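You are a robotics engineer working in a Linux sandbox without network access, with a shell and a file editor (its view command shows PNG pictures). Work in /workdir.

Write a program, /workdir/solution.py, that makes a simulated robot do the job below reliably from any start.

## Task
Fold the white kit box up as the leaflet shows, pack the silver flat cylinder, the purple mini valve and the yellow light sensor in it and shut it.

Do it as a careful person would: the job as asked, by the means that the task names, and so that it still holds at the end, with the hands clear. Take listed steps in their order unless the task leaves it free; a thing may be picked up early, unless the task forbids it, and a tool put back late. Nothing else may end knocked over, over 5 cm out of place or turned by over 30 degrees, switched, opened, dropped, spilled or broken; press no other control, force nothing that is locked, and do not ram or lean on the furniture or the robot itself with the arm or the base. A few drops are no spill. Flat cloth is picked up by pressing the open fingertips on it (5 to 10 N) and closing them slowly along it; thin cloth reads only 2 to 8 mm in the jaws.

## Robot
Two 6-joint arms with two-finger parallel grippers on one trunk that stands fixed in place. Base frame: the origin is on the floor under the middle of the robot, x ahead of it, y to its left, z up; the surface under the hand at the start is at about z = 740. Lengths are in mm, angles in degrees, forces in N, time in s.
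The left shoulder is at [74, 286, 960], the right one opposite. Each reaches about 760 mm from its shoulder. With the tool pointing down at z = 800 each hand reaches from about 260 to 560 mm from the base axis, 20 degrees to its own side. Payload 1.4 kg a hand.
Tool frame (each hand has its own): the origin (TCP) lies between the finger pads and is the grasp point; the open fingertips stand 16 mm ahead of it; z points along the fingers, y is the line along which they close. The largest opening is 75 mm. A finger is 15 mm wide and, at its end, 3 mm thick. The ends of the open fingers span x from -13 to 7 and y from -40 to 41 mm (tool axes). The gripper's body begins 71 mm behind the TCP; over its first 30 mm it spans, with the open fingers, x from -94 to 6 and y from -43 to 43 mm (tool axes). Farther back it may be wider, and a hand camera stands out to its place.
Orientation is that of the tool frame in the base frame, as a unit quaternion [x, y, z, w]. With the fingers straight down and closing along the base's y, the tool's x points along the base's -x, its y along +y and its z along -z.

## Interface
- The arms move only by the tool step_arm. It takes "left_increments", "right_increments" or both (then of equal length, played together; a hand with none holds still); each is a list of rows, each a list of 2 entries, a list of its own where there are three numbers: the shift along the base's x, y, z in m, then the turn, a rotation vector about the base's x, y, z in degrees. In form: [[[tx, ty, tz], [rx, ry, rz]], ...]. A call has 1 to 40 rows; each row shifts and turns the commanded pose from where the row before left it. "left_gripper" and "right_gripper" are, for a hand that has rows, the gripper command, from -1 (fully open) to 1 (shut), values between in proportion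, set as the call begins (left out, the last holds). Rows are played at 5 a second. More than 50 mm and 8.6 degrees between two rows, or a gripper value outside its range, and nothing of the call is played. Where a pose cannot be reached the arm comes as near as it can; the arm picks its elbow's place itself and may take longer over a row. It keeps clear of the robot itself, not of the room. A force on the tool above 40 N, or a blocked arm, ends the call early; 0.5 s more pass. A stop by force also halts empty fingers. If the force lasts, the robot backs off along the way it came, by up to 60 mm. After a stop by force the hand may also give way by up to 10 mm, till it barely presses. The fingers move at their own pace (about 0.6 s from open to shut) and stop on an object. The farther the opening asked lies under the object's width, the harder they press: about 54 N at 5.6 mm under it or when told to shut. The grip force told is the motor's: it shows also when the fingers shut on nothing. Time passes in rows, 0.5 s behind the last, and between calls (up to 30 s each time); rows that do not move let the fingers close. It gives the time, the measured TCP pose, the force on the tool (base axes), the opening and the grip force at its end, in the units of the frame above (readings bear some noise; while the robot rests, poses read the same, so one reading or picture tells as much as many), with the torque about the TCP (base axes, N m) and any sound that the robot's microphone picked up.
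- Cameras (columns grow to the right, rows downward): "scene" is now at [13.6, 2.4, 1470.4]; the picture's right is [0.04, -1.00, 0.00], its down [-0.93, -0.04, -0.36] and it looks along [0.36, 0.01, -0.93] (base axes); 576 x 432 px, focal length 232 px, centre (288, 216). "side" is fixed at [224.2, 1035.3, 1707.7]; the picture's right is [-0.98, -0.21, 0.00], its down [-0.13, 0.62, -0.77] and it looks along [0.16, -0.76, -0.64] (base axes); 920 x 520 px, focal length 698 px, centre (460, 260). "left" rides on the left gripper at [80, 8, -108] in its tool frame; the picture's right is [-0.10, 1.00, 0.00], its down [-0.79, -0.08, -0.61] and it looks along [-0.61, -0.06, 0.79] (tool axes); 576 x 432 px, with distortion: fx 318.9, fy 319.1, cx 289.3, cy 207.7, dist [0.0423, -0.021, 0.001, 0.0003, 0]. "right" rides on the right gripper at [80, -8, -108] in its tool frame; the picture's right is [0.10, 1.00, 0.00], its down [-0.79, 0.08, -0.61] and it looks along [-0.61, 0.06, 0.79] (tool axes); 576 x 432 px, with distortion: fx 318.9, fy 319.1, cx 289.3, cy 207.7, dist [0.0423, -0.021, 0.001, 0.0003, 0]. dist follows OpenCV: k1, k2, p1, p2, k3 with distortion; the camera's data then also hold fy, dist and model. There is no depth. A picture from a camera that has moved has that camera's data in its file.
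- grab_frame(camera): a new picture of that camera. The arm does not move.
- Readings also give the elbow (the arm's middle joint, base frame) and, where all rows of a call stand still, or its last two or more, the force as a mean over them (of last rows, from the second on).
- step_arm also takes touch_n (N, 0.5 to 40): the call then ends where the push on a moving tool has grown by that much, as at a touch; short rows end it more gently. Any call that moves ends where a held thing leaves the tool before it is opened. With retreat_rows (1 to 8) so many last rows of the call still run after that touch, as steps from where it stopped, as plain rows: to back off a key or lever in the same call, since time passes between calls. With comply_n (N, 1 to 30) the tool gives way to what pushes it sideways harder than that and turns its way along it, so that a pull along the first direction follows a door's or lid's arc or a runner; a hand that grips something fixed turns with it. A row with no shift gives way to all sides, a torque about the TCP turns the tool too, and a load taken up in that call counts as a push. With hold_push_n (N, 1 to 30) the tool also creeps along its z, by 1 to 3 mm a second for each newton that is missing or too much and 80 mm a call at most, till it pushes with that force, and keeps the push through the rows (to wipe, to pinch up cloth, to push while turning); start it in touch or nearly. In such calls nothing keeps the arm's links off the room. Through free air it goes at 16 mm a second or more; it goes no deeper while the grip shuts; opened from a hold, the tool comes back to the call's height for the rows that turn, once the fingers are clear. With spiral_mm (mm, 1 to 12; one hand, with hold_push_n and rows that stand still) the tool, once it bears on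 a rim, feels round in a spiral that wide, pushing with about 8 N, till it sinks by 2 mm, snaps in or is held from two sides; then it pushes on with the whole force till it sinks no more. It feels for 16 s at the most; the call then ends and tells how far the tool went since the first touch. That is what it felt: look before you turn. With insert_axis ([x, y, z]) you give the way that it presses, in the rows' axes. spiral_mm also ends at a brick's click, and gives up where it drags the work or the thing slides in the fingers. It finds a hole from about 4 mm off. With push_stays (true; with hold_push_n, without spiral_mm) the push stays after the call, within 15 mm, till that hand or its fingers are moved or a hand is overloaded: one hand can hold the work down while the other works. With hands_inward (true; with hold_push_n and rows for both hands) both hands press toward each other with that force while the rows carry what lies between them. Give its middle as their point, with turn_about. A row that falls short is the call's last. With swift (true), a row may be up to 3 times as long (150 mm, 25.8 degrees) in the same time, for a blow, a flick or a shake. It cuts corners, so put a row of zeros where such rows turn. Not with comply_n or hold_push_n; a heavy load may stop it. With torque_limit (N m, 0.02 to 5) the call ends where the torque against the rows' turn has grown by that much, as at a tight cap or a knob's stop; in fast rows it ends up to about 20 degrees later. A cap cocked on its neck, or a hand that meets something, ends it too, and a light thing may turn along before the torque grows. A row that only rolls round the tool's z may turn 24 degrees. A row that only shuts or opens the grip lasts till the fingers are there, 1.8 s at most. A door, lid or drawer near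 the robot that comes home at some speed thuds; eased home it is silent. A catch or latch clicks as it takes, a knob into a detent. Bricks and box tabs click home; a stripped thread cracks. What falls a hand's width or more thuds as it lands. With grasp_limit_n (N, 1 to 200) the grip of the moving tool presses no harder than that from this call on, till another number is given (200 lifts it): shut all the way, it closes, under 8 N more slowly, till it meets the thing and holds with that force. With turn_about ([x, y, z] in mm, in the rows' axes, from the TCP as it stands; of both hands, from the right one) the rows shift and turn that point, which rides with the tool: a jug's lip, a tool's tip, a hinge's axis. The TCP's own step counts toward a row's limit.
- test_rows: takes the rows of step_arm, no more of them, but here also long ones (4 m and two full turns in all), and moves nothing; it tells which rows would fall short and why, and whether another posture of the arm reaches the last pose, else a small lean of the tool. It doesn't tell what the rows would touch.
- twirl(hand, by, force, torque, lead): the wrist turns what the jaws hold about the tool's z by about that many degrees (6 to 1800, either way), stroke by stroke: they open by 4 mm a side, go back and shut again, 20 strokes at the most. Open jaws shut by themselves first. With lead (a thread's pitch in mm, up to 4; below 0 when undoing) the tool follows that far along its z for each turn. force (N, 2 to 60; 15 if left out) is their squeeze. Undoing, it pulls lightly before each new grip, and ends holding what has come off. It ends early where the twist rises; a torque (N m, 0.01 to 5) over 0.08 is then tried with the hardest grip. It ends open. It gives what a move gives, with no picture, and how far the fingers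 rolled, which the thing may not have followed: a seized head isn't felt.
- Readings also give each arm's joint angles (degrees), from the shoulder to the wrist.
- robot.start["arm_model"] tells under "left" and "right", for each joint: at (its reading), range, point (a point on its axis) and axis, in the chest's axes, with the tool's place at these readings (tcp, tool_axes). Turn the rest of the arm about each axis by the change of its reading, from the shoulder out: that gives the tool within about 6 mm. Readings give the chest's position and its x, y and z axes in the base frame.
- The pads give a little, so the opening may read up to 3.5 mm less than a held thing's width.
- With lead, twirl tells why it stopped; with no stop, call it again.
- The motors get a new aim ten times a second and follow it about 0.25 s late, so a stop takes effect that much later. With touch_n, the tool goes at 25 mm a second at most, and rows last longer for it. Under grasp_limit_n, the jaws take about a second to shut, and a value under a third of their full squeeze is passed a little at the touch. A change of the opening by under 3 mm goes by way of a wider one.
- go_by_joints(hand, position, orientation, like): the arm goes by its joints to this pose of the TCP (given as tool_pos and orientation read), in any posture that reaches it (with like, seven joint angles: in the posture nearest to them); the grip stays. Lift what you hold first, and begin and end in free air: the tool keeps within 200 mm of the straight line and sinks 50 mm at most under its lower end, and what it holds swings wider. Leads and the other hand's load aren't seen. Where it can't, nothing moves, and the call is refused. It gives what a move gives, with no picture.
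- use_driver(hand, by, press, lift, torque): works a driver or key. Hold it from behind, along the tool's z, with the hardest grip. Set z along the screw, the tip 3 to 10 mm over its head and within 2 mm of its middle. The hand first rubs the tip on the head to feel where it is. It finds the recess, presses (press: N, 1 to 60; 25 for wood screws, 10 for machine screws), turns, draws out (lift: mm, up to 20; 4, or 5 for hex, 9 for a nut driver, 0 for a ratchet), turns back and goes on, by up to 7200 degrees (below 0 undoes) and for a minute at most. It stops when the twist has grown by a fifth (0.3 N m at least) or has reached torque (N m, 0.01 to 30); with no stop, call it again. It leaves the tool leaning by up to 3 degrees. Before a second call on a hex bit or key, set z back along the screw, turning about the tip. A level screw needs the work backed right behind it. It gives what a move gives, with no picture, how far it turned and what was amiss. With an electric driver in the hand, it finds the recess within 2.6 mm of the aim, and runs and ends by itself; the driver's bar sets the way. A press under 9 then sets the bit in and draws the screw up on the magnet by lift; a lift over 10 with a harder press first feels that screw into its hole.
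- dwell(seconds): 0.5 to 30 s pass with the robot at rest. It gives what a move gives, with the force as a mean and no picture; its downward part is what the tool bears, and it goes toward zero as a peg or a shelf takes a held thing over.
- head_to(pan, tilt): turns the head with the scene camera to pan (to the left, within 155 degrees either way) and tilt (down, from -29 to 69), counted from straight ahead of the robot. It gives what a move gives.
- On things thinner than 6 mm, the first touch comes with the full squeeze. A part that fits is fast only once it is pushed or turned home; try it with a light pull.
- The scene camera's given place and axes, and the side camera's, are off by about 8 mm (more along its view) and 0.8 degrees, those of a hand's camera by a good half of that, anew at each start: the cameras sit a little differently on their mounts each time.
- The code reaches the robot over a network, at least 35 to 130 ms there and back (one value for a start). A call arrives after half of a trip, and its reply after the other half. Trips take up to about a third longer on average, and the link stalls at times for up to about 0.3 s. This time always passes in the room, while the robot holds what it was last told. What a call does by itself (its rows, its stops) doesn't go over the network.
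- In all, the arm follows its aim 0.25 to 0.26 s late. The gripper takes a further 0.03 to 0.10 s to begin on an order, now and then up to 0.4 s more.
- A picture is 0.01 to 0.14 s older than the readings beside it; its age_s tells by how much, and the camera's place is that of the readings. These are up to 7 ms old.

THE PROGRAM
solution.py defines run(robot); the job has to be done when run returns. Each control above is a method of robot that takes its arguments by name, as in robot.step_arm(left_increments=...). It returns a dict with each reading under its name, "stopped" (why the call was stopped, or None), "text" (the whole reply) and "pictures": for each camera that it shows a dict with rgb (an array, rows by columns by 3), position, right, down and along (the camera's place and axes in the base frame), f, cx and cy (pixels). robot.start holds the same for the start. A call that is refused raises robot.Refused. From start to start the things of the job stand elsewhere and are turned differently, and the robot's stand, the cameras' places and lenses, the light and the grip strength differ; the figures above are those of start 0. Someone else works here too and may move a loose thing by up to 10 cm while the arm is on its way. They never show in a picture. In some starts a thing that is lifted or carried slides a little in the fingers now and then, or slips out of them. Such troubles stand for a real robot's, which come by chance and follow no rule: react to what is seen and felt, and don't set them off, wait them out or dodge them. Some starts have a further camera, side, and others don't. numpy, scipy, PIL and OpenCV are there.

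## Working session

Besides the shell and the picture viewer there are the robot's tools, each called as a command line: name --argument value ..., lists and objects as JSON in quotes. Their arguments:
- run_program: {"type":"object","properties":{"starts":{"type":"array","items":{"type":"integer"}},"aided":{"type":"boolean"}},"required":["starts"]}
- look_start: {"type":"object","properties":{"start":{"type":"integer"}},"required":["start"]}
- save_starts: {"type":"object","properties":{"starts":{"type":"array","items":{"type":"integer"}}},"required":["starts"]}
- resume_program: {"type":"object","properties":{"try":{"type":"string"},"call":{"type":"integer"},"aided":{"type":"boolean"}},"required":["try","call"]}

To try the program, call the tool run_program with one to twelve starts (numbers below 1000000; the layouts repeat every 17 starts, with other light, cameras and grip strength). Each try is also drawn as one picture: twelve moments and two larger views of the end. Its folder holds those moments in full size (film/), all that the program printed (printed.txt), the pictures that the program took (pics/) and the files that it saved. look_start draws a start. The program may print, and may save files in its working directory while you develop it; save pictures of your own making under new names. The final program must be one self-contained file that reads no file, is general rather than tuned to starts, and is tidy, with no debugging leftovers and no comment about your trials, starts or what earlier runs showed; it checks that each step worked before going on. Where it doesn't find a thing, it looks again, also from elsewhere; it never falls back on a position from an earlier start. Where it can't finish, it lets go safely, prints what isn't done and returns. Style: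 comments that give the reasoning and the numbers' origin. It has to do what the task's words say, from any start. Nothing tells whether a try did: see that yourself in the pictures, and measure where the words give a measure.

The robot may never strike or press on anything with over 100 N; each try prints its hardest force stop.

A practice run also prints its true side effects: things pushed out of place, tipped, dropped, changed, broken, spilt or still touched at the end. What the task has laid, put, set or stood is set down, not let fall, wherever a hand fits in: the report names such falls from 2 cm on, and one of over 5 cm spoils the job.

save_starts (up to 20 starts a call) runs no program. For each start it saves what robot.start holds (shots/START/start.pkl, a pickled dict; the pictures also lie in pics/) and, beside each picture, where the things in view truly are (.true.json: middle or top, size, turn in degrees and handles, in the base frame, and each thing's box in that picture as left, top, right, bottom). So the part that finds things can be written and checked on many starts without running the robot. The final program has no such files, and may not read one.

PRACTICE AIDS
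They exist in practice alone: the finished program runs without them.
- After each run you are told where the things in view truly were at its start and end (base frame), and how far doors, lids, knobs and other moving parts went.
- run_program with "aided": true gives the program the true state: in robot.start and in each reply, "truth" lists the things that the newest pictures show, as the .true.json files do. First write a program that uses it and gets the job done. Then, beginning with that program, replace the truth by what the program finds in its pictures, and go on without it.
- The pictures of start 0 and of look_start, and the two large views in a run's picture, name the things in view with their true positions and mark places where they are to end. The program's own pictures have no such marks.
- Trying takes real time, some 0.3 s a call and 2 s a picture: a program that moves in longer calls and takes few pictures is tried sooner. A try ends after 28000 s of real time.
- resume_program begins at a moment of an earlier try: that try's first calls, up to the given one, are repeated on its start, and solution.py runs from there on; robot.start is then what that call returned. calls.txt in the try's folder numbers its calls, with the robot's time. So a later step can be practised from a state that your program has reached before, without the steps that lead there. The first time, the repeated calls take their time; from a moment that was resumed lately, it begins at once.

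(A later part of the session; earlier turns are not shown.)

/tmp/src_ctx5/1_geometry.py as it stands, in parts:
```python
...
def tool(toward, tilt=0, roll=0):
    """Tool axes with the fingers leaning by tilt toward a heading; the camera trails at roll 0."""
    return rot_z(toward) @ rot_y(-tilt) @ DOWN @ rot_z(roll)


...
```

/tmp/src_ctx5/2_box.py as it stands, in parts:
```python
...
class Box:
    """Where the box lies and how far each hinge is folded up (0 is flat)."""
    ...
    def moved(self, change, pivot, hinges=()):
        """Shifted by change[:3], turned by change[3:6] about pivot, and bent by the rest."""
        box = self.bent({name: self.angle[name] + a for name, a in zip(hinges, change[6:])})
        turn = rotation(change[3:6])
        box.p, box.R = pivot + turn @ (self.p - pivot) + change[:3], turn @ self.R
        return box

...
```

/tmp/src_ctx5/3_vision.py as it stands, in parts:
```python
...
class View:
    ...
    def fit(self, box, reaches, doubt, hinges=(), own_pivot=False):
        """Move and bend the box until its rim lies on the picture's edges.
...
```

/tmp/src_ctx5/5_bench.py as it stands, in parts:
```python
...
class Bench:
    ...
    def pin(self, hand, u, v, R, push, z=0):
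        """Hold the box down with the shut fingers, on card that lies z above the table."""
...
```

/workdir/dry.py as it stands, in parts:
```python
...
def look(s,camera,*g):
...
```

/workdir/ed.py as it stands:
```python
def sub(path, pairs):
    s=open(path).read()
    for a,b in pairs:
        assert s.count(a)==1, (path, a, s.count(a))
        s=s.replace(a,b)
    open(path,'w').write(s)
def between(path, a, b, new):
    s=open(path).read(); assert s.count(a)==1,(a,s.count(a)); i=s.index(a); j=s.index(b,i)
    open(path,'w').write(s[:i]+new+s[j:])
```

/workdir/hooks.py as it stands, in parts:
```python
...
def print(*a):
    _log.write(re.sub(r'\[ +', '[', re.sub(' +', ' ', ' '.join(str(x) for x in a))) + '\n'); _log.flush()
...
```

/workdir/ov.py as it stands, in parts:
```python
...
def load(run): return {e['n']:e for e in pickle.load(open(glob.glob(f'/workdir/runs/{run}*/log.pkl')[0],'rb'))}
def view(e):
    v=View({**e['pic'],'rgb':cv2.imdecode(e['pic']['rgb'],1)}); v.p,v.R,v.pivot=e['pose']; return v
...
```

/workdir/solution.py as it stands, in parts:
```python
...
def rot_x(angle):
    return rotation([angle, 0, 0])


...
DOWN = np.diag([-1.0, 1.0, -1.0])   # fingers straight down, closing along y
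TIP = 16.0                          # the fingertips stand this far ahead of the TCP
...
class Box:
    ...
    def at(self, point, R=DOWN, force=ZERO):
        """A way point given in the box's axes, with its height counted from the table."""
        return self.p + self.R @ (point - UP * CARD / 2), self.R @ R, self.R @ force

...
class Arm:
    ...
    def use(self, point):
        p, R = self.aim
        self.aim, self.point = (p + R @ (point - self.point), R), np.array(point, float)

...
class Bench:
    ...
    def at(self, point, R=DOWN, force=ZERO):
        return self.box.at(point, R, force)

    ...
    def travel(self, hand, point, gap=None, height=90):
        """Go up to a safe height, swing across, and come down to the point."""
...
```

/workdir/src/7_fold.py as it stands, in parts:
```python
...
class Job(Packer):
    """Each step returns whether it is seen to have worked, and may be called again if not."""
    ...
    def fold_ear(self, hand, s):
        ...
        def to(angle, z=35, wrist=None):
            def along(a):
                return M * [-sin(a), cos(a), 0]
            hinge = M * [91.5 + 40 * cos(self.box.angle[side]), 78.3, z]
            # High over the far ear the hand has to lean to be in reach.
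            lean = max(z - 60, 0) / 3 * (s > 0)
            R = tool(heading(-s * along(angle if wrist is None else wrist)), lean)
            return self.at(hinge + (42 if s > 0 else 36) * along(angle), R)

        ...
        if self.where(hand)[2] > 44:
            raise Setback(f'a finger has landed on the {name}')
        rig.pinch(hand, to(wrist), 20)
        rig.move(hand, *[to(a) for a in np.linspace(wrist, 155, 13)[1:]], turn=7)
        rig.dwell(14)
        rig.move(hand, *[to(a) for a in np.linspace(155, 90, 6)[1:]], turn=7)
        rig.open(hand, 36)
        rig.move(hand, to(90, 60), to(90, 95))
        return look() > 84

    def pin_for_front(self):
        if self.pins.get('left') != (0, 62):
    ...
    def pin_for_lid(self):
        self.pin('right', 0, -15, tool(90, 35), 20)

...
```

```bash
cd /workdir && export OMP_NUM_THREADS=1 && sed -n 185,188p src/7_fold.py; V=1 E="-6 -3 0" python3 dry.py 11 2>&1 | grep -B16 "^fold_ear('left', 1)" | cut -c1-200;  V=1 E="-6 -3 0" python3 dry.py 11 2>&1 | grep -B12 "^loosen_overhang" | cut -c1-200
```

```text
            return True
        wrist = wrist_for(start)
        rig.move(hand, to(start, 95, wrist), to(start, 62, wrist))
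        rig.settle(hand)
    fold_ear:197 r[ 52. -78.  95.] z[  2.   0. -10.] q[21. 36. 86. 53. 97. 21.]
fold_ear('right', 1)       joint 16
    fold_ear:158/rise:62 r[ 52. -78. 100.] z[  2.   0. -10.] q[21. 36. 85. 54. 97. 21.]
    fold_ear:159/travel:67 l[-30. 106. 100.] z[ 0. -4. -9.] q[27. 32. 98. 45. 70. 29.]
    fold_ear:159/travel:73 l[-30. 190. 125.] z[  2.  -1. -10.] q[ 29.  22. 100.  54.  92.  -1.]
    fold_ear:160/pin:93 r[ -30. -106.   90.] z[ 0.  4. -9.] q[  8.  27. 107.  48.  68.   9.]
    fold_ear:160/pin:94 r[ -30. -106.   14.] z[ 0.  4. -9.] q[  8.  37. 112.  33.  68.   9.]
    fold_ear:160/pin:96 r[ -30. -106.    3.] z[ 0.  4. -9.] q[  8.  39. 112.  31.  69.   9.]
    fold_ear:181/travel:73 l[104. 119.  95.] z[ -0.  -2. -10.] q[ 30.  62.  40.  79.  82. -65.]
    fold_ear:187 l[104. 119.  62.] z[ -0.  -0. -10.] q[ 33.  75.  22.  89.  92. -62.]
    fold_ear:189 l[104. 119.  35.] z[  0.   0. -10.] q[ 33.  75.  28.  83.  93. -62.]
    fold_ear:192 l[ 97. 120.  35.] z[  0.   0. -10.] q[ 34.  71.  36.  79.  93. -61.]
    fold_ear:193 l[76. 40. 35.] z[  0.   0. -10.] q[33. 70. 38. 78. 93. 98.]
    fold_ear:195 l[52. 78. 35.] z[  0.   0. -10.] q[33. 71. 36. 79. 93. 33.]
    fold_ear:196 l[52. 78. 35.] z[  0.   0. -10.] q[33. 71. 36. 79. 93. 33.]
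    fold_ear:197 l[52. 78. 95.] z[  2.   0. -10.] q[36. 52. 58. 66. 99. 35.]
fold_ear('left', 1)        joint -1!(fold_ear:187 3) table 19 l:back(fold_ear:159/travel:67)
slide(array([376, -65,   0
    loosen_overhang:88/pin:93 l[-15.  45.  90.] z[ 0. -5. -9.] q[32. 39. 89. 40. 67. 36.]
    loosen_overhang:88/pin:94 l[-15.  45.  14.] z[ 0. -5. -9.] q[32. 48. 94. 27. 67. 36.]
    loosen_overhang:88/pin:96 l[-15.  45.   3.] z[ 0. -5. -9.] q[32. 50. 94. 26. 68. 36.]
    loosen_overhang:89/over_side:44 r[-149.  -45.   85.] z[ 0.  3. -9.] q[ 38.   7. 129.  37.  77. -50.]
    loosen_overhang:98 r[-148.  -45.   30.] z[  2.   1. -10.] q[ 48.  21. 129.  26.  96. -43.]
    loosen_overhang:100 r[-148.  -45.    0.] z[  2.   1. -10.] q[ 48.  27. 131.  19.  96. -43.]
    loosen_overhang:101 r[-140.  -45.    0.] z[  2.   1. -10.] q[ 46.  27. 129.  19.  96. -44.]
    loosen_overhang:102 r[-126.  -45.   34.] z[  2.   1. -10.] q[ 44.  23. 125.  28.  96. -46.]
    loosen_overhang:103 r[-146.  -45.   16.] z[  2.   1. -10.] q[ 47.  24. 130.  23.  96. -43.]
    loosen_overhang:104/over_side:44 r[-135.  -46.   85.] z[  2.   1. -10.] q[ 47.  12. 123.  41.  96. -43.]
    loosen_overhang:104/over_side:44 r[-149.  -45.   85.] z[ 0.  3. -9.] q[ 38.   7. 129.  37.  77. -50.]
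loosen_overhang()          joint 5 plate 37 table 14
```

```bash
cd /workdir && export OMP_NUM_THREADS=1 && python3 - <<'EOF'
from ed import *
sub('src/7_fold.py',[
("lean = max(z - 60, 0) / 3 * (s > 0)","lean = (z - 35) / 4.5 * (s > 0)"),
("self.pin('right', 0, -15, tool(90, 35), 20)","self.pin('right', 0, -17, tool(90, 37), 20)"),
])
EOF
grep -l "STEP 25" runs/*/log.txt; grep -h -A60 "STEP 2[5-9] shut" runs/06*/log.txt | grep LOOK | cut -c1-200; cat > t7.py <<'EOF'
from ov import *
np.set_printoptions(precision=1,suppress=True,linewidth=200)
LID=('back','lid','flap')
for run in ('065_start37','065_start29','065_start35','065_start44'):
    L=load(run); n=max(L); e=L[n]; v=view(e); T=e['truth']['box']; print(run,n,T,e['box'][0])
    for g in ((88,94,88),(88,75,95),(88,85,90)):
      for dv in (0,-5,5):
        b=Box(*e['box'][0],{**e['box'][1],**dict(zip(LID,g))}); b=b.moved(np.r_[b.R@[0,dv,0],0,0,0],b.p)
        f=v.fit(b,(5,3,2,2),[6,6,1.5,.3,.3,2,8,8,8],LID)
        print('  ',g,dv,[round(f.box.angle[k]) for k in LID],len(f.hits),len(f.sought),round(f.support),f.box.place-T[:3])
EOF
python3 t7.py
```

```text
runs/063_start21/log.txt
runs/063_start22/log.txt
runs/063_start24/log.txt
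runs/065_start29/log.txt
runs/065_start35/log.txt
runs/065_start37/log.txt
runs/065_start44/log.txt
 485 LOOK scene d [0.7 -1.3 -0.2] err [0.2 -3.8 -0.3] back=21(29) flap=55(None) lid=23(None) 374/559 
 526 LOOK scene d [2.9 -4.3 -0.1] err [3.1 -8.1 -0.4] back=88(None) flap=95(None) lid=82(None) 218/398 
 527 LOOK scene d [0.2 0.6 -0.1] err [3.3 -7.5 -0.5] back=90(None) flap=95(None) lid=84(None) 221/391 
 570 LOOK scene d [1.4 -3.9 0. ] err [2.7 -7.3 -0.5] back=89(None) flap=90(None) lid=95(None) 193/350 
 489 LOOK scene d [-0.6 -0.6 -0.2] err [-1. -2.1 -0.8] back=20(None) flap=53(None) lid=20(None) 398/606 
 528 LOOK scene d [2.2 -1. -0.6] err [1.2 -4.1 -0.3] back=90(None) flap=90(None) lid=90(None) 176/347 
 483 LOOK scene d [1. 0.1 0.1] err [2. -0.1 -0.3] back=25(None) flap=53(None) lid=16(None) 400/630 
 519 LOOK scene d [3.5 -1.6 0. ] err [3.5 -0.7 -0.3] back=92(None) flap=90(None) lid=90(None) 124/303 
 487 LOOK scene d [-0.5 -0.6 -0.2] err [-0.8 -1.3 -0.1] back=20(None) flap=53(None) lid=18(None) 405/644 
 526 LOOK scene d [2.7 -2.7 -0.3] err [1.9 -5. -0.5] back=87(None) flap=88(None) lid=98(None) 168/353 
 517 LOOK scene d [6.5 2.3 -0.2] err [-1. 3. 0.4] back=22(None) flap=55(None) lid=13(None) 369/541 
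 561 LOOK scene d [4.5 -8. -0.5] err [1.6 -1. -0.2] back=88(None) flap=88(None) lid=97(None) 253/386 
 518 LOOK scene d [-0.3 -0.4 -0. ] err [-0.8 -4.8 -0.3] back=20(None) flap=54(None) lid=20(None) 353/501 
 557 LOOK scene d [2.5 -3.2 -0.2] err [1.6 -8. -0.5] back=89(None) flap=95(None) lid=84(None) 269/366 
 559 LOOK scene d [0.2 -0. -0.1] err [1.8 -8. -0.6] back=90(None) flap=95(None) lid=83(None) 264/369 
 569 LOOK scene d [-0.1 0.1 0. ] err [1.7 -8. -0.6] back=90(None) flap=95(None) lid=84(None) 262/366 
 571 LOOK scene d [0.2 0. -0.1] err [1.9 -8. -0.7] back=90(None) flap=95(None) lid=83(None) 258/366 
 579 LOOK scene d [-0.1 0. -0. ] err [1.8 -7.9 -0.7] back=90(None) flap=95(None) lid=84(None) 257/365 
 581 LOOK scene d [-0. -0.1 0. ] err [1.8 -8.1 -0.7] back=89(None) flap=95(None) lid=88(None) 269/385 
 592 LOOK scene d [0.1 0.3 0. ] err [1.9 -7.8 -0.7] back=90(None) flap=95(None) lid=83(None) 253/368 
 472 LOOK scene d [-0.3 -0.4 -0.2] err [0.2 0. -0.1] back=24(None) flap=54(None) lid=15(None) 379/598 
 508 LOOK scene d [3.3 -1.3 -0.4] err [3.5 -3.3 -0.5] back=90(None) flap=90(None) lid=94(None) 159/348 
065_start37 592 (404, -94, 16, 1) [ 405.8 -102.1   15.3]
   (88, 94, 88) 0 [89, 96, 88] 199 330 84 [ 0.5 -6.2 -0.1]
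   (88, 94, 88) -5 [89, 96, 88] 178 287 78 [-0.2 -5.4  0.1]
   (88, 94, 88) 5 [88, 97, 88] 187 301 82 [-0.1 -5.6  0.3]
   (88, 75, 95) 0 [90, 83, 95] 253 368 124 [ 1.9 -7.8 -0.7]
   (88, 75, 95) -5 [90, 83, 95] 253 365 125 [ 1.9 -7.8 -0.7]
   (88, 75, 95) 5 [90, 83, 95] 253 368 124 [ 1.8 -7.7 -0.7]
   (88, 85, 90) 0 [88, 89, 90] 259 382 125 [ 1.8 -8.  -0.6]
   (88, 85, 90) -5 [88, 88, 90] 264 383 130 [ 1.7 -8.  -0.6]
   (88, 85, 90) 5 [89, 88, 90] 264 384 130 [ 1.7 -7.9 -0.6]
065_start29 526 (408, -99, 17, 1) [ 407.2 -101.3   16.9]
   (88, 94, 88) 0 [87, 98, 88] 168 353 44 [ 1.9 -5.  -0.5]
   (88, 94, 88) -5 [89, 96, 88] 171 353 47 [ 1.8 -4.4 -0.4]
   (88, 94, 88) 5 [89, 96, 88] 171 353 47 [ 1.7 -4.4 -0.4]
   (88, 75, 95) 0 [91, 75, 95] 117 298 13 [ 0.5 -1.5  0.2]
   (88, 75, 95) -5 [85, 81, 95] 200 393 62 [ 1.7 -5.6 -0.3]
   (88, 75, 95) 5 [92, 76, 95] 113 296 9 [ 0.4 -1.4  0.1]
   (88, 85, 90) 0 [90, 91, 90] 213 390 76 [ 2.1 -4.1 -0.3]
   (88, 85, 90) -5 [88, 89, 90] 214 396 75 [ 2.1 -4.8 -0.4]
   (88, 85, 90) 5 [89, 89, 90] 209 388 73 [ 2.1 -4.2 -0.3]
065_start35 561 (421, -107, 16, 1) [ 418.  -100.    16.4]
   (88, 94, 88) 0 [88, 97, 88] 253 386 118 [ 1.6 -1.  -0.2]
   (88, 94, 88) -5 [88, 97, 88] 254 388 118 [ 1.6 -1.1 -0.1]
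   (88, 94, 88) 5 [93, 95, 88] 136 427 -13 [-4.5 15.7  0.2]
   (88, 75, 95) 0 [93, 77, 95] 153 286 53 [-0.3  2.   0.1]
   (88, 75, 95) -5 [88, 82, 95] 232 382 98 [ 1.  -1.7 -0.1]
   (88, 75, 95) 5 [91, 85, 95] 168 409 25 [-3.1 11.   0. ]
   (88, 85, 90) 0 [89, 90, 90] 241 367 113 [ 1.5 -0.6 -0.2]
   (88, 85, 90) -5 [88, 87, 90] 249 369 120 [ 1.6 -1.  -0.1]
   (88, 85, 90) 5 [97, 85, 90] 131 420 -16 [-4.2 15.7  0.2]
065_start44 508 (408, -102, 17, 1) [ 408.2 -104.    16.9]
   (88, 94, 88) 0 [88, 97, 88] 158 350 36 [ 3.6 -3.8 -0.4]
   (88, 94, 88) -5 [87, 98, 88] 159 349 37 [ 3.7 -4.1 -0.4]
   (88, 94, 88) 5 [89, 97, 88] 199 390 62 [ 3.7 -3.8 -0.2]
   (88, 75, 95) 0 [94, 80, 95] 107 291 5 [ 2.5 -0.5  0. ]
   (88, 75, 95) -5 [89, 78, 95] 194 384 60 [ 3.9 -3.6 -0.1]
   (88, 75, 95) 5 [94, 80, 95] 107 285 7 [ 2.3 -0.5 -0. ]
   (88, 85, 90) 0 [90, 89, 90] 200 399 60 [ 3.7 -3.5 -0.3]
   (88, 85, 90) -5 [88, 88, 90] 196 387 61 [ 3.8 -4.1 -0.3]
   (88, 85, 90) 5 [90, 90, 90] 203 399 63 [ 3.7 -3.5 -0.3]
```

```bash
cd /workdir && for s in 36 44 50 26 29; do echo == $s; awk -v a=14 -v b=14 '/^STEP/{on=($2>=a && $2<=b)} on' runs/065_start$s/log.txt | grep -v "pin_for\|let_go\|travel" | cut -c1-130 | head -16; done
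```

```text
== 36
STEP 14 loosen_front call 273
 283 LOOK right d [-1.1 -1.3 -0.2] err [-0.8 -1.2 -0.2] front=1(0) 234/254 
 284 loosen_front:1730 r[-15 -195 19] e[-5 0 -3] F[1 0 1] g20 
 285 loosen_front:1731 r[-11 -195 19] e[-1 0 -3] F[1 -1 3] g20 
 286 loosen_front:1731 r[-10 -195 20] e[0 0 -2] F[0 -2 4] g20 
 287 loosen_front:1731 r[-9 -196 23] e[1 -1 1] F[1 -1 2] g20 
 288 loosen_front:1732 r[-8 -195 1] e[2 -1 -1] F[1 0 -3] g20 
 289 loosen_front:1733 r[-8 -185 3] e[2 -1 1] F[0 9 -3] g20 NOTE ['stopped in row 5 (right hand): the force on the tool passed its
Beginning the step anew: stopped in row 5 (right hand): the force on the tool passed its limit at 40 N (the readings are from afte
STEP 14 loosen_front call 298
 307 LOOK right d [1.8 -0.3 0.1] err [-0.3 -1.2 -0.3] front=0(0) 244/271 
 308 loosen_front:1730 r[-15 -195 19] e[-5 0 -3] F[1 0 1] g20 
 309 loosen_front:1731 r[-8 -195 21] e[2 0 -1] F[0 -1 1] g20 
 310 loosen_front:1731 r[-12 -195 20] e[-2 0 -2] F[0 -1 2] g20 
 311 loosen_front:1731 r[-10 -194 22] e[0 1 0] F[1 -1 2] g20 
 312 loosen_front:1732 r[-7 -195 2] e[3 -1 0] F[0 -1 -2] g20 
== 44
STEP 14 loosen_front call 257
 268 LOOK right d [-1.6 -1.1 -0.2] err [-1. 1.4 -0.5] front=0(0) 229/256 
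 269 loosen_front:1730 r[-14 -194 21] e[-4 1 -1] F[1 0 1] g20 
 270 loosen_front:1731 r[-11 -195 20] e[-1 0 -2] F[1 -1 3] g20 
 271 loosen_front:1731 r[-10 -195 21] e[0 0 -1] F[0 -1 2] g20 
 272 loosen_front:1732 r[-6 -196 2] e[4 -2 0] F[0 0 -3] g20 
 273 loosen_front:1733 r[-9 -182 4] e[1 2 2] F[0 6 0] g20 box=(364,-65,0,1)
 274 loosen_front:1735 r[-9 -180 20] e[0 1 1] F[-1 8 0] g20 inner=4 top=5 front=5
 275 loosen_front:1736 r[-14 -139 76] e[-5 13 1] F[0 1 0] g20 box=(364,-65,-1,1) inner=-1 top=-1
 276 loosen_front:1737 r[-10 -168 42] e[-1 6 2] F[0 -1 0] g20 
 277 loosen_front:1738 r[-10 -194 92] e[0 1 2] F[0 1 -1] g20 
 278 LOOK right d [1.3 1.1 -0.1] err [0.2 1.4 0.4] front=3(5) 225/250 
FAILED 14 loosen_front
STEP 14 loosen_front call 278
 280 LOOK right d [-0.5 -0.6 0.1] err [-0.3 0.8 0.5] front=4(5) 220/249 
 281 loosen_front:1730 r[-12 -193 22] e[-2 2 0] F[0 0 0] g20 
== 50
STEP 14 loosen_front call 331
 341 LOOK right d [-1.8 -1.6 -0. ] err [-1.6 1.7 0.4] front=0(0) 203/259 
 342 loosen_front:1730 r[-19 -193 20] e[-9 2 -2] F[1 -1 1] g20 
 343 loosen_front:1731 r[-16 -194 20] e[-6 1 -2] F[0 -1 2] g20 
 344 loosen_front:1731 r[-6 -196 22] e[4 -1 0] F[0 -2 3] g20 
 345 loosen_front:1731 r[-20 -193 20] e[-10 2 -2] F[1 -1 2] g20 
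 346 loosen_front:1732 r[-19 -193 2] e[-9 1 0] F[1 -1 -2] g20 
 347 loosen_front:1733 r[-15 -181 3] e[-5 3 1] F[0 7 0] g20 
 348 loosen_front:1735 r[-16 -179 20] e[0 1 1] F[-1 7 1] g20 box=(367,-69,0,1) inner=5 top=5 front=5
 349 loosen_front:1736 r[-23 -138 76] e[-8 13 2] F[0 0 1] g20 inner=-1 top=-1
 350 loosen_front:1737 r[-18 -168 41] e[-3 6 1] F[0 -1 1] g20 
 351 loosen_front:1738 r[-12 -194 92] e[-2 1 2] F[0 1 0] g20 
 352 LOOK right d [-0.1 0.9 0. ] err [-1.6 1.6 0.4] front=4(5) 202/255 
FAILED 14 loosen_front
STEP 14 loosen_front call 352
 354 LOOK right d [-0.4 1.2 0. ] err [-2. 2.8 0.4] front=3(5) 199/256 
== 26
STEP 14 loosen_front call 282
 292 LOOK right d [-1.5 -1. -0.2] err [0.4 -1.1 0.1] front=0(0) 261/280 
 293 loosen_front:1730 r[-13 -194 20] e[-3 1 -2] F[1 -1 1] g20 box=(369,-69,1,1)
 294 loosen_front:1731 r[-11 -195 19] e[-1 0 -3] F[1 -2 3] g20 
 295 loosen_front:1731 r[-6 -196 22] e[4 -1 0] F[0 -1 1] g20 
 296 loosen_front:1731 r[-13 -193 22] e[-3 2 0] F[0 -1 2] g20 
 297 loosen_front:1732 r[-13 -194 2] e[-3 0 0] F[0 1 -4] g20 
 298 loosen_front:1733 r[-11 -181 3] e[-1 3 1] F[0 6 0] g20 
 299 loosen_front:1735 r[-11 -180 18] e[0 0 -1] F[0 8 2] g20 inner=4 top=5 front=4
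 300 loosen_front:1736 r[-12 -151 71] e[-1 0 -3] F[0 5 -1] g20 inner=12 top=13 front=32
 301 loosen_front:1737 r[-11 -175 39] e[-1 -1 -1] F[0 1 0] g20 inner=4 top=4 front=18
 302 loosen_front:1738 r[-9 -195 91] e[1 0 1] F[0 1 -1] g20 inner=1 top=1 front=12
 303 LOOK right d [1.1 1.7 0.1] err [0.4 0.6 0.2] front=12(12) 218/232 
DONE 14 loosen_front
== 29
STEP 14 loosen_front call 284
 296 LOOK right d [-1.5 -3.2 -0.1] err [-1.5 -3. -0.4] front=1(0) 225/270 
 297 loosen_front:1730 r[-12 -197 20] e[-2 -2 -2] F[0 1 0] g20 
 298 loosen_front:1731 r[-11 -197 21] e[-1 -2 -1] F[1 1 -1] g20 
 299 loosen_front:1731 r[-11 -196 21] e[-1 -1 -1] F[1 1 -1] g20 
 300 loosen_front:1731 r[-10 -196 21] e[0 -1 -1] F[1 1 0] g20 
 301 loosen_front:1732 r[-12 -195 2] e[-2 -1 0] F[0 1 -5] g20 
 302 loosen_front:1733 r[-10 -180 3] e[0 4 1] F[0 6 0] g20 
 303 loosen_front:1735 r[-10 -178 19] e[0 0 0] F[0 9 -1] g20 inner=4 top=4 front=5
 304 loosen_front:1736 r[-11 -150 72] e[-1 0 -3] F[0 5 -2] g20 inner=11 top=12 front=33
 305 loosen_front:1737 r[-10 -170 41] e[0 3 1] F[0 0 -2] g20 inner=-1 top=-1 front=9
 306 loosen_front:1738 r[-8 -197 90] e[2 -2 0] F[-1 2 -2] g20 
 307 LOOK right d [-0.1 2.9 0.4] err [-1.6 -0. 0.1] front=8(9) 179/238 
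DONE 14 loosen_front
```

```bash
cd /workdir && export OMP_NUM_THREADS=1 && cat build && python3 - <<'EOF'
from ed import *
sub('src/7_fold.py',[("return look() > 84\n\n    def choose_places","return look() > 78\n\n    def choose_places")])
EOF
cat > e.py <<'EOF'
_shut = Job.shut
def shut(s):
    ok = _shut(s)
    if ok:
        keep = s.box
        for pose in (([0, -175, 75], tool(90, 35)), ([-10, -150, 110], rot_x(15) @ DOWN)):
            s.rig.arms['right'].use([0, 0, TIP])
            s.travel('right', s.at(*pose), 75, 120)
            with suppress(Setback): s.look('right', {'back': 88, 'lid': (94, 85, 76), 'flap': 90})
            s.box = keep
    return ok
Job.shut = shut
EOF
cat src/6_parts.py; X=e.py ./build dev; tail -20 solution.py | head -5; for s in 2 4 8; do python3 dry.py $s 2>&1 | grep "!\|SETBACK\|never\|time" | cut -c1-170; done
```

```text
#!/bin/bash
# build [dev [stop_at [run_dir step]]]
cd /workdir
if [ "$1" != dev ]; then cat src/[1-9]*.py > solution.py
else ( cat src/[1-9]*.py | sed 's/^def run(robot):/def _run(robot, job):/; /^    job = Job(robot)$/d'; cat hooks.py; echo "STOP_AT = ${2:-99}"; [ -n "$X" ] && cat $X
  if [ -n "$3" ]; then echo "RESUME = '$(base64 -w0 runs/$3/ck_$4.pkl)'"; grep -m1 "^STEP $4 " runs/$3/log.txt >&2; else echo "RESUME = None"; fi ) > solution.py
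fi
python3 -m py_compile solution.py && python3 -m pyflakes solution.py 2>/dev/null | head
# ---------------------------------------------------------------------------------------------
# The three parts
# ---------------------------------------------------------------------------------------------

GRIP_HEIGHT = 4.5               # fingertips over the table in a grasp: just clear of any card
TILTS = (0, 10, -10, 20, -20, 30, -30, 38)  # leans about the closing axis, which keep the pads flat
SLOTS = (44, -44, 0)            # u of the parts in the box: each leaves a finger's room beside it


def hover(p, R):
    """The fingertips' place from which the hand's camera has a part at p well in view."""
    return p + 55 * (UP - R[:, 2] * [1, 1, 0])


class Packer(Bench):
    """Finds, grasps and sets down the parts."""

    def __init__(self, robot):
        super().__init__(robot)
        self.work_place = self.lid_place = None
        self.slots = {}         # part: its slot in the box
        self.held = None        # hand, part, tilt, the place it came from and the opening

    def in_tray(self, place, margin=0):
        u, v, _ = self.box.local(np.r_[place[:2], TABLE])
        return abs(u) < 90 - margin and abs(v + 0.5) < 77 - margin

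    def on_table(self, x, y):
        return self.table.inside(x, y) > 5

    def off_box(self, x, y):
        u, v, _ = np.moveaxis(self.box.local(np.dstack([x, y, 0 * x])), 2, 0)
        return self.on_table(x, y) & ((abs(u) > 125) | (v < -115) | (v > 300))

    def seek(self, name, allowed, view=None):
        """A part's (x, y, yaw) from the first head pose that shows it; None if none does."""
        if view is None:
            self.park()
        for head in HEAD_POSES:
            if view is None or head != HEAD_POSES[0]:
                view = self.scene(head)
            place = view.find_part(name, TABLE_MIDDLE, 750, allowed)
            if place is not None:
                return place
        return None

    def locate(self, name, view=None):
        """The box's edges can pass for the cylinder's stripes, so the bare table comes first."""
        for allowed in (self.off_box, self.on_table):
            place = self.seek(name, allowed, view)
            if place is not None:
                return place
        raise Setback(f'the {name} is not in sight')

    def spy(self, hand, name, near, reach):
        """The part's place as the hand's camera sees it."""
        place = self.rig.picture(hand).find_part(name, near[:2], reach,
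                                                 ignore=self.rig.arms[hand].finger_mask())
        if place is None:
            raise Setback(f'the {name} is not where it was')
        return place

    def grips(self, hand, name, place, spare):
        """(room, tilt, R) of each way to have the fingers round a part, spare mm wider than it."""
        p, gap = np.r_[place[:2], TABLE + GRIP_HEIGHT + CARD * self.in_tray(place)], PARTS[name][1][1] + spare
        options = []
        for tilt, turn in product(TILTS, (0, 180)):
            R = tool(place[2] + turn, tilt)
            room = min(self.room(hand, at, R, gap) for at in (p, p + 25 * UP, hover(p, R)))
            if room > 3:
                options.append((min(room, 10), tilt, R))
        return options

    def drops(self, hand, name):
        """(room, tilt, R, place) of each way to set a part into a free slot of the box."""
        free = [u for u in SLOTS if u not in [at for part, at in self.slots.items() if part != name]]
        places = [np.r_[self.at([u, v, 0])[0][:2], self.box.place[2] + 90]
                  for u in free for v in (0, 15 * SIDE[hand])]
        return [(*grip, place) for place in places for grip in self.grips(hand, name, place, 8)]

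    def drag(self, hand, name, place):
        """Where no grasp fits, draw the part toward the middle of the arm's reach under the shut
        fingers, which grip it better than the table does."""
        top = np.r_[place[:2], TABLE + PARTS[name][1][2]]
        way = rot_z(heading([400, 400 * SIDE[hand]] - place[:2]))[:, 0]
        toward = heading(top - shoulder(hand))
        R = max((tool(toward + turn, tilt) for tilt in (20, 30, 38, 0, -20, -35)
                 for turn in (0, 45, -45, 90, -90)),
                key=lambda R: min(self.room(hand, top, R, 0), self.room(hand, top + 70 * way, R, 0),
                                  self.room(hand, hover(top, R), R), 10))
        self.travel(hand, (hover(top, R), R), 75, self.safe_height())
        top[:2] = self.spy(hand, name, place, 110)[:2]
        if length(top[:2] - place[:2]) > 25:
            return
        self.rig.move(hand, (top + 15 * UP, R), gap=0, wait=3)
        self.rig.settle(hand)
        self.rig.move(hand, (top, R), (top, R, -5 * UP), step=4)
        self.rig.move(hand, (top + 70 * way, R, 2 * way - 5 * UP), step=10)
        self.rig.move(hand, (self.rig.arms[hand].tip()[0], R))
        self.rise(hand)

    def pick(self, hand, name, place, merit):
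        """Grasp the part, in the way that merit(room, tilt) likes best. It is looked at again from
        each new pose over it, since someone may have moved it."""
        arm, width = self.rig.arms[hand], PARTS[name][1][1]
        arm.use([0, 0, TIP])
        steady = False
        for looks in range(5):
            spare = 12 if self.in_tray(place) else 24
            options = self.grips(hand, name, place, spare)
            if not options:
                self.drag(hand, name, place)
                return False
            _, tilt, R = max(options, key=lambda option: merit(*option[:2])
                             + np.trace(option[2].T @ arm.aim[1]) * (looks > 0))
            p = np.r_[place[:2], TABLE + CARD * self.in_tray(place)]
            turn = length(rotation_vector(R.T @ arm.aim[1]))
            if steady and turn < 22:
                break
            height = 55 if looks and turn < 45 and not self.in_tray(place) else self.safe_height()
            self.travel(hand, (hover(p, R), R), 75, height)
            seen = self.spy(hand, name, place, 110)
            steady = length(seen[:2] - place[:2]) < 15 and abs(wrap(seen[2] - place[2], 180)) < 12
            place = seen
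        else:
            raise Setback(f'the {name} does not show a steady place')
        self.rig.move(hand, (p + 32 * UP, R), gap=width + spare)
        self.rig.settle(hand)
        self.rig.move(hand, (p, R), (p, R, -3 * UP), step=6)
        floor = arm.tip()[0][2]
        if floor > p[2] + 10:
            raise Setback(f'a finger has landed on the {name}')
        grip = np.r_[p[:2], floor + GRIP_HEIGHT]
        self.rig.move(hand, (grip, R))
        gap = self.rig.pinch(hand, (grip, R), 45)
        if gap < 12:
            raise Setback(f'the jaws missed the {name}')
        self.held = (hand, name, tilt, (grip, R), gap)
        self.rig.move(hand, (grip + 20 * UP, R), step=8)
        return True

    def put(self, p, R, height):
        """Carry the held part at that height and set it down, the fingertips ending at p."""
        hand, name, _, _, gap = self.held
        arm = self.rig.arms[hand]
        self.travel(hand, (p + 50 * UP, R), height=height)
        self.rig.move(hand, (p + 28 * UP, R))
        self.rig.settle(hand)
        if arm.gap < 12:
            raise Setback(f'the {name} has slipped out')
        # The push brings it flat on the floor even if it has slid or swung in the fingers.
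        self.rig.move(hand, (p, R), (p, R, -3 * UP), step=6)
        self.held = None
        self.rig.open(hand, gap + 10, (np.r_[p[:2], max(p[2], arm.tip()[0][2])], R))
        self.rig.move(hand, self.overhead(hand, p, R, 30), self.overhead(hand, p, R, 60), step=15)

    def in_the_way(self, place, margin=0):
        """Whether a part there would be met by the blank as it slides, or by the low hands."""
        p = np.r_[place[:2], TABLE]
        for where, (wide, front, back) in ((self.work_place, (175, -235, 345)),
                                           (self.lid_place, (125, -130, 430))):
            u, v, _ = Box(*where).local(p)
            if np.hypot(max(abs(u) - wide, 0), max(front - v, v - back, 0)) < 40 + margin:
                return True
        way = self.work_place - self.box.place
        return any(Box(*(self.box.place + t * way), self.box.angle).distance(p[None]) < 38 + 25 * t + margin
                   for t in np.linspace(0.1, 1, 10) if not self.tray_done())

    def tray_done(self):
        return self.box.angle['inner'] > 80

    def set_aside(self, name, place, others):
        """Move a part to the nearest bare place that is out of the way and easy to reach."""
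        hand = self.nearer_hand(place)
        if not self.pick(hand, name, place, lambda room, tilt: room - abs(tilt) / 5):
            return
        tilt, origin = self.held[2], self.held[3][0]
        spots = [np.array([x, y * SIDE[hand]]) for x in range(200, 540, 20) for y in range(260, 640, 20)]
        for spot in sorted(spots, key=lambda spot: length(spot - origin[:2])):
            radial = spot - shoulder(hand)[:2]
            if (250 < length(radial) < 420 and self.table.inside(*spot)[0] > 45
                    and all(length(spot - other[:2]) > 90 for other in others)
                    and not self.in_the_way(spot, 15)):
                # Lying along the arm's reach, it can later be grasped at any lean.
                p, R = np.r_[spot, TABLE + GRIP_HEIGHT], tool(heading(radial), tilt)
                if min(self.room(hand, p + z * UP, R) for z in (0, 55)) > 6:
                    return self.put(p, R, 50 if self.safe_height() < 140 else self.safe_height())
        raise Setback(f'there is no free place for the {name}')

    @staticmethod
    def nearer_hand(place):
        return 'left' if place[1] > 0 else 'right'

    def clear_the_way(self):
        """Set one part aside that lies in the way. Returns whether there was none."""
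        self.park()
        view = self.scene()
        places = {name: self.locate(name, view) for name in PARTS}
        for name, place in places.items():
            if self.in_the_way(place):
                self.set_aside(name, place, [p for other, p in places.items() if other != name])
                return False
        return True

    def pack(self, name):
        """Returns whether the part is seen to lie in the box."""
        if name in self.slots:
            # The jaws held it until it stood on the floor, but the walls or the shade hide it.
            if self.seek(name, self.off_box) is None:
                return True
            del self.slots[name]
        place = self.locate(name)
        if self.in_tray(place, 18):
            return self.note_slot(name, place)
        hand = self.nearer_hand(place)
        drops = self.drops(hand, name)

        def suits(drop, tilt):
            # The left hand reaches the far slot worst, so the right hand fills that one first.
            far = self.box.local(np.r_[drop[3][:2], TABLE])[0] * (hand == 'right')
            return drop[0] - abs(drop[1] - tilt) / 3 + far / 20

        def best(tilt):
            # Set down within 12 degrees of its lean in the grasp, a part lies flat to 7 mm.
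            near = [drop for drop in drops if abs(drop[1] - tilt) <= 12]
            return max(near, key=lambda drop: suits(drop, tilt), default=None)

        def merit(room, tilt):
            return -99 if best(tilt) is None else room + suits(best(tilt), tilt) - abs(tilt) / 10

        if max((merit(*grip[:2]) for grip in self.grips(hand, name, place, 24)), default=0) < -90:
            self.set_aside(name, place, [self.locate(other) for other in PARTS
                                         if other != name and other not in self.slots])
            return False
        if not self.pick(hand, name, place, merit):
            return False
        if best(self.held[2]) is None:
            raise Setback(f'the {name} is held at a lean that does not suit the box')
        _, _, R, slot = best(self.held[2])
        # The right hand comes in over the front wall, the left one over the raised lid.
        self.put(np.r_[slot[:2], TABLE + CARD + GRIP_HEIGHT], R,
                 90 if hand == 'right' else self.safe_height())
        self.note_slot(name, slot)
        self.rig.move(hand, self.overhead(hand, *self.rig.arms[hand].aim, 85))
        self.rig.open(hand, 75)
        return self.in_tray(self.spy(hand, name, slot, 24), 18)

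    def note_slot(self, name, place):
        across = self.box.local(np.r_[place[:2], TABLE])[0]
        self.slots[name] = min(SLOTS, key=lambda u: abs(u - across))
        return True


        return real(s, logged, arguments, tries)
    Job.attempt = attempt
    try: _run(robot, job)
    except Exception: print(traceback.format_exc())
    finally:
loosen_side(1,)            joint 32 plate 14!(loosen_side:66 [-105   58  -68]) table 20
fold_side(-1,)             joint 27 plate 15!(fold_side:134 [-105   58  -68]) table 22
raise_lid()                arms 4!(raise_lid:401 (27, np.int64(92), (10, 10))) joint 28 plate 42 table 15 r:front(raise_lid:387) r:top(raise_lid:387) r:inner(raise_lid:38
fold_wing(-1,)             joint 19 plate 20!(fold_wing:430 [-38 -37 -20]) l:flap(fold_wing:432) l:lid(fold_wing:432)
shut()                     arms 26 joint 7 plate 24!(shut:550/tuck_flap:495 [ 102   24 -130]) table 18 l:lid(shut:550/tuck_flap:495) l:flap(shut:550/tuck_flap:495) l:wing
time 1078 calls 330
loosen_side(1,)            joint 32 plate 14!(loosen_side:66 [-105   58  -68]) table 20
fold_side(-1,)             joint 27 plate 15!(fold_side:134 [-105   58  -68]) table 22
raise_lid()                arms 4!(raise_lid:401 (27, np.int64(92), (10, 10))) joint 28 plate 42 table 15 r:front(raise_lid:387) r:top(raise_lid:387) r:inner(raise_lid:38
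fold_wing(-1,)             joint 19 plate 20!(fold_wing:430 [-38 -37 -20]) l:flap(fold_wing:432) l:lid(fold_wing:432)
shut()                     arms 26 joint 6 plate 24!(shut:550/tuck_flap:495 [ 102   24 -130]) table 18 l:lid(shut:550/tuck_flap:495) l:flap(shut:550/tuck_flap:495) l:wing
time 1115 calls 344
loosen_overhang()          joint 12 plate 21!(loosen_overhang:100 [-105   67  -68]) table 14
loosen_side(1,)            joint 31 plate 22!(loosen_side:66 [-105   58  -68]) table 18
fold_side(-1,)             joint 27 plate 22!(fold_side:129 [-105   58  -68]) table 22
raise_lid()                arms 4!(raise_lid:401 (27, np.int64(92), (10, 10))) joint 28 plate 42 table 15 r:front(raise_lid:387) r:top(raise_lid:387) r:inner(raise_lid:38
fold_wing(-1,)             joint 19 plate 20!(fold_wing:430 [-38 -37 -20]) l:flap(fold_wing:432) l:lid(fold_wing:432)
shut()                     arms 26 joint 7 plate 24!(shut:550/tuck_flap:495 [ 102   24 -130]) table 18 l:lid(shut:550/tuck_flap:495) l:flap(shut:550/tuck_flap:495) l:wing
time 1096 calls 338
```

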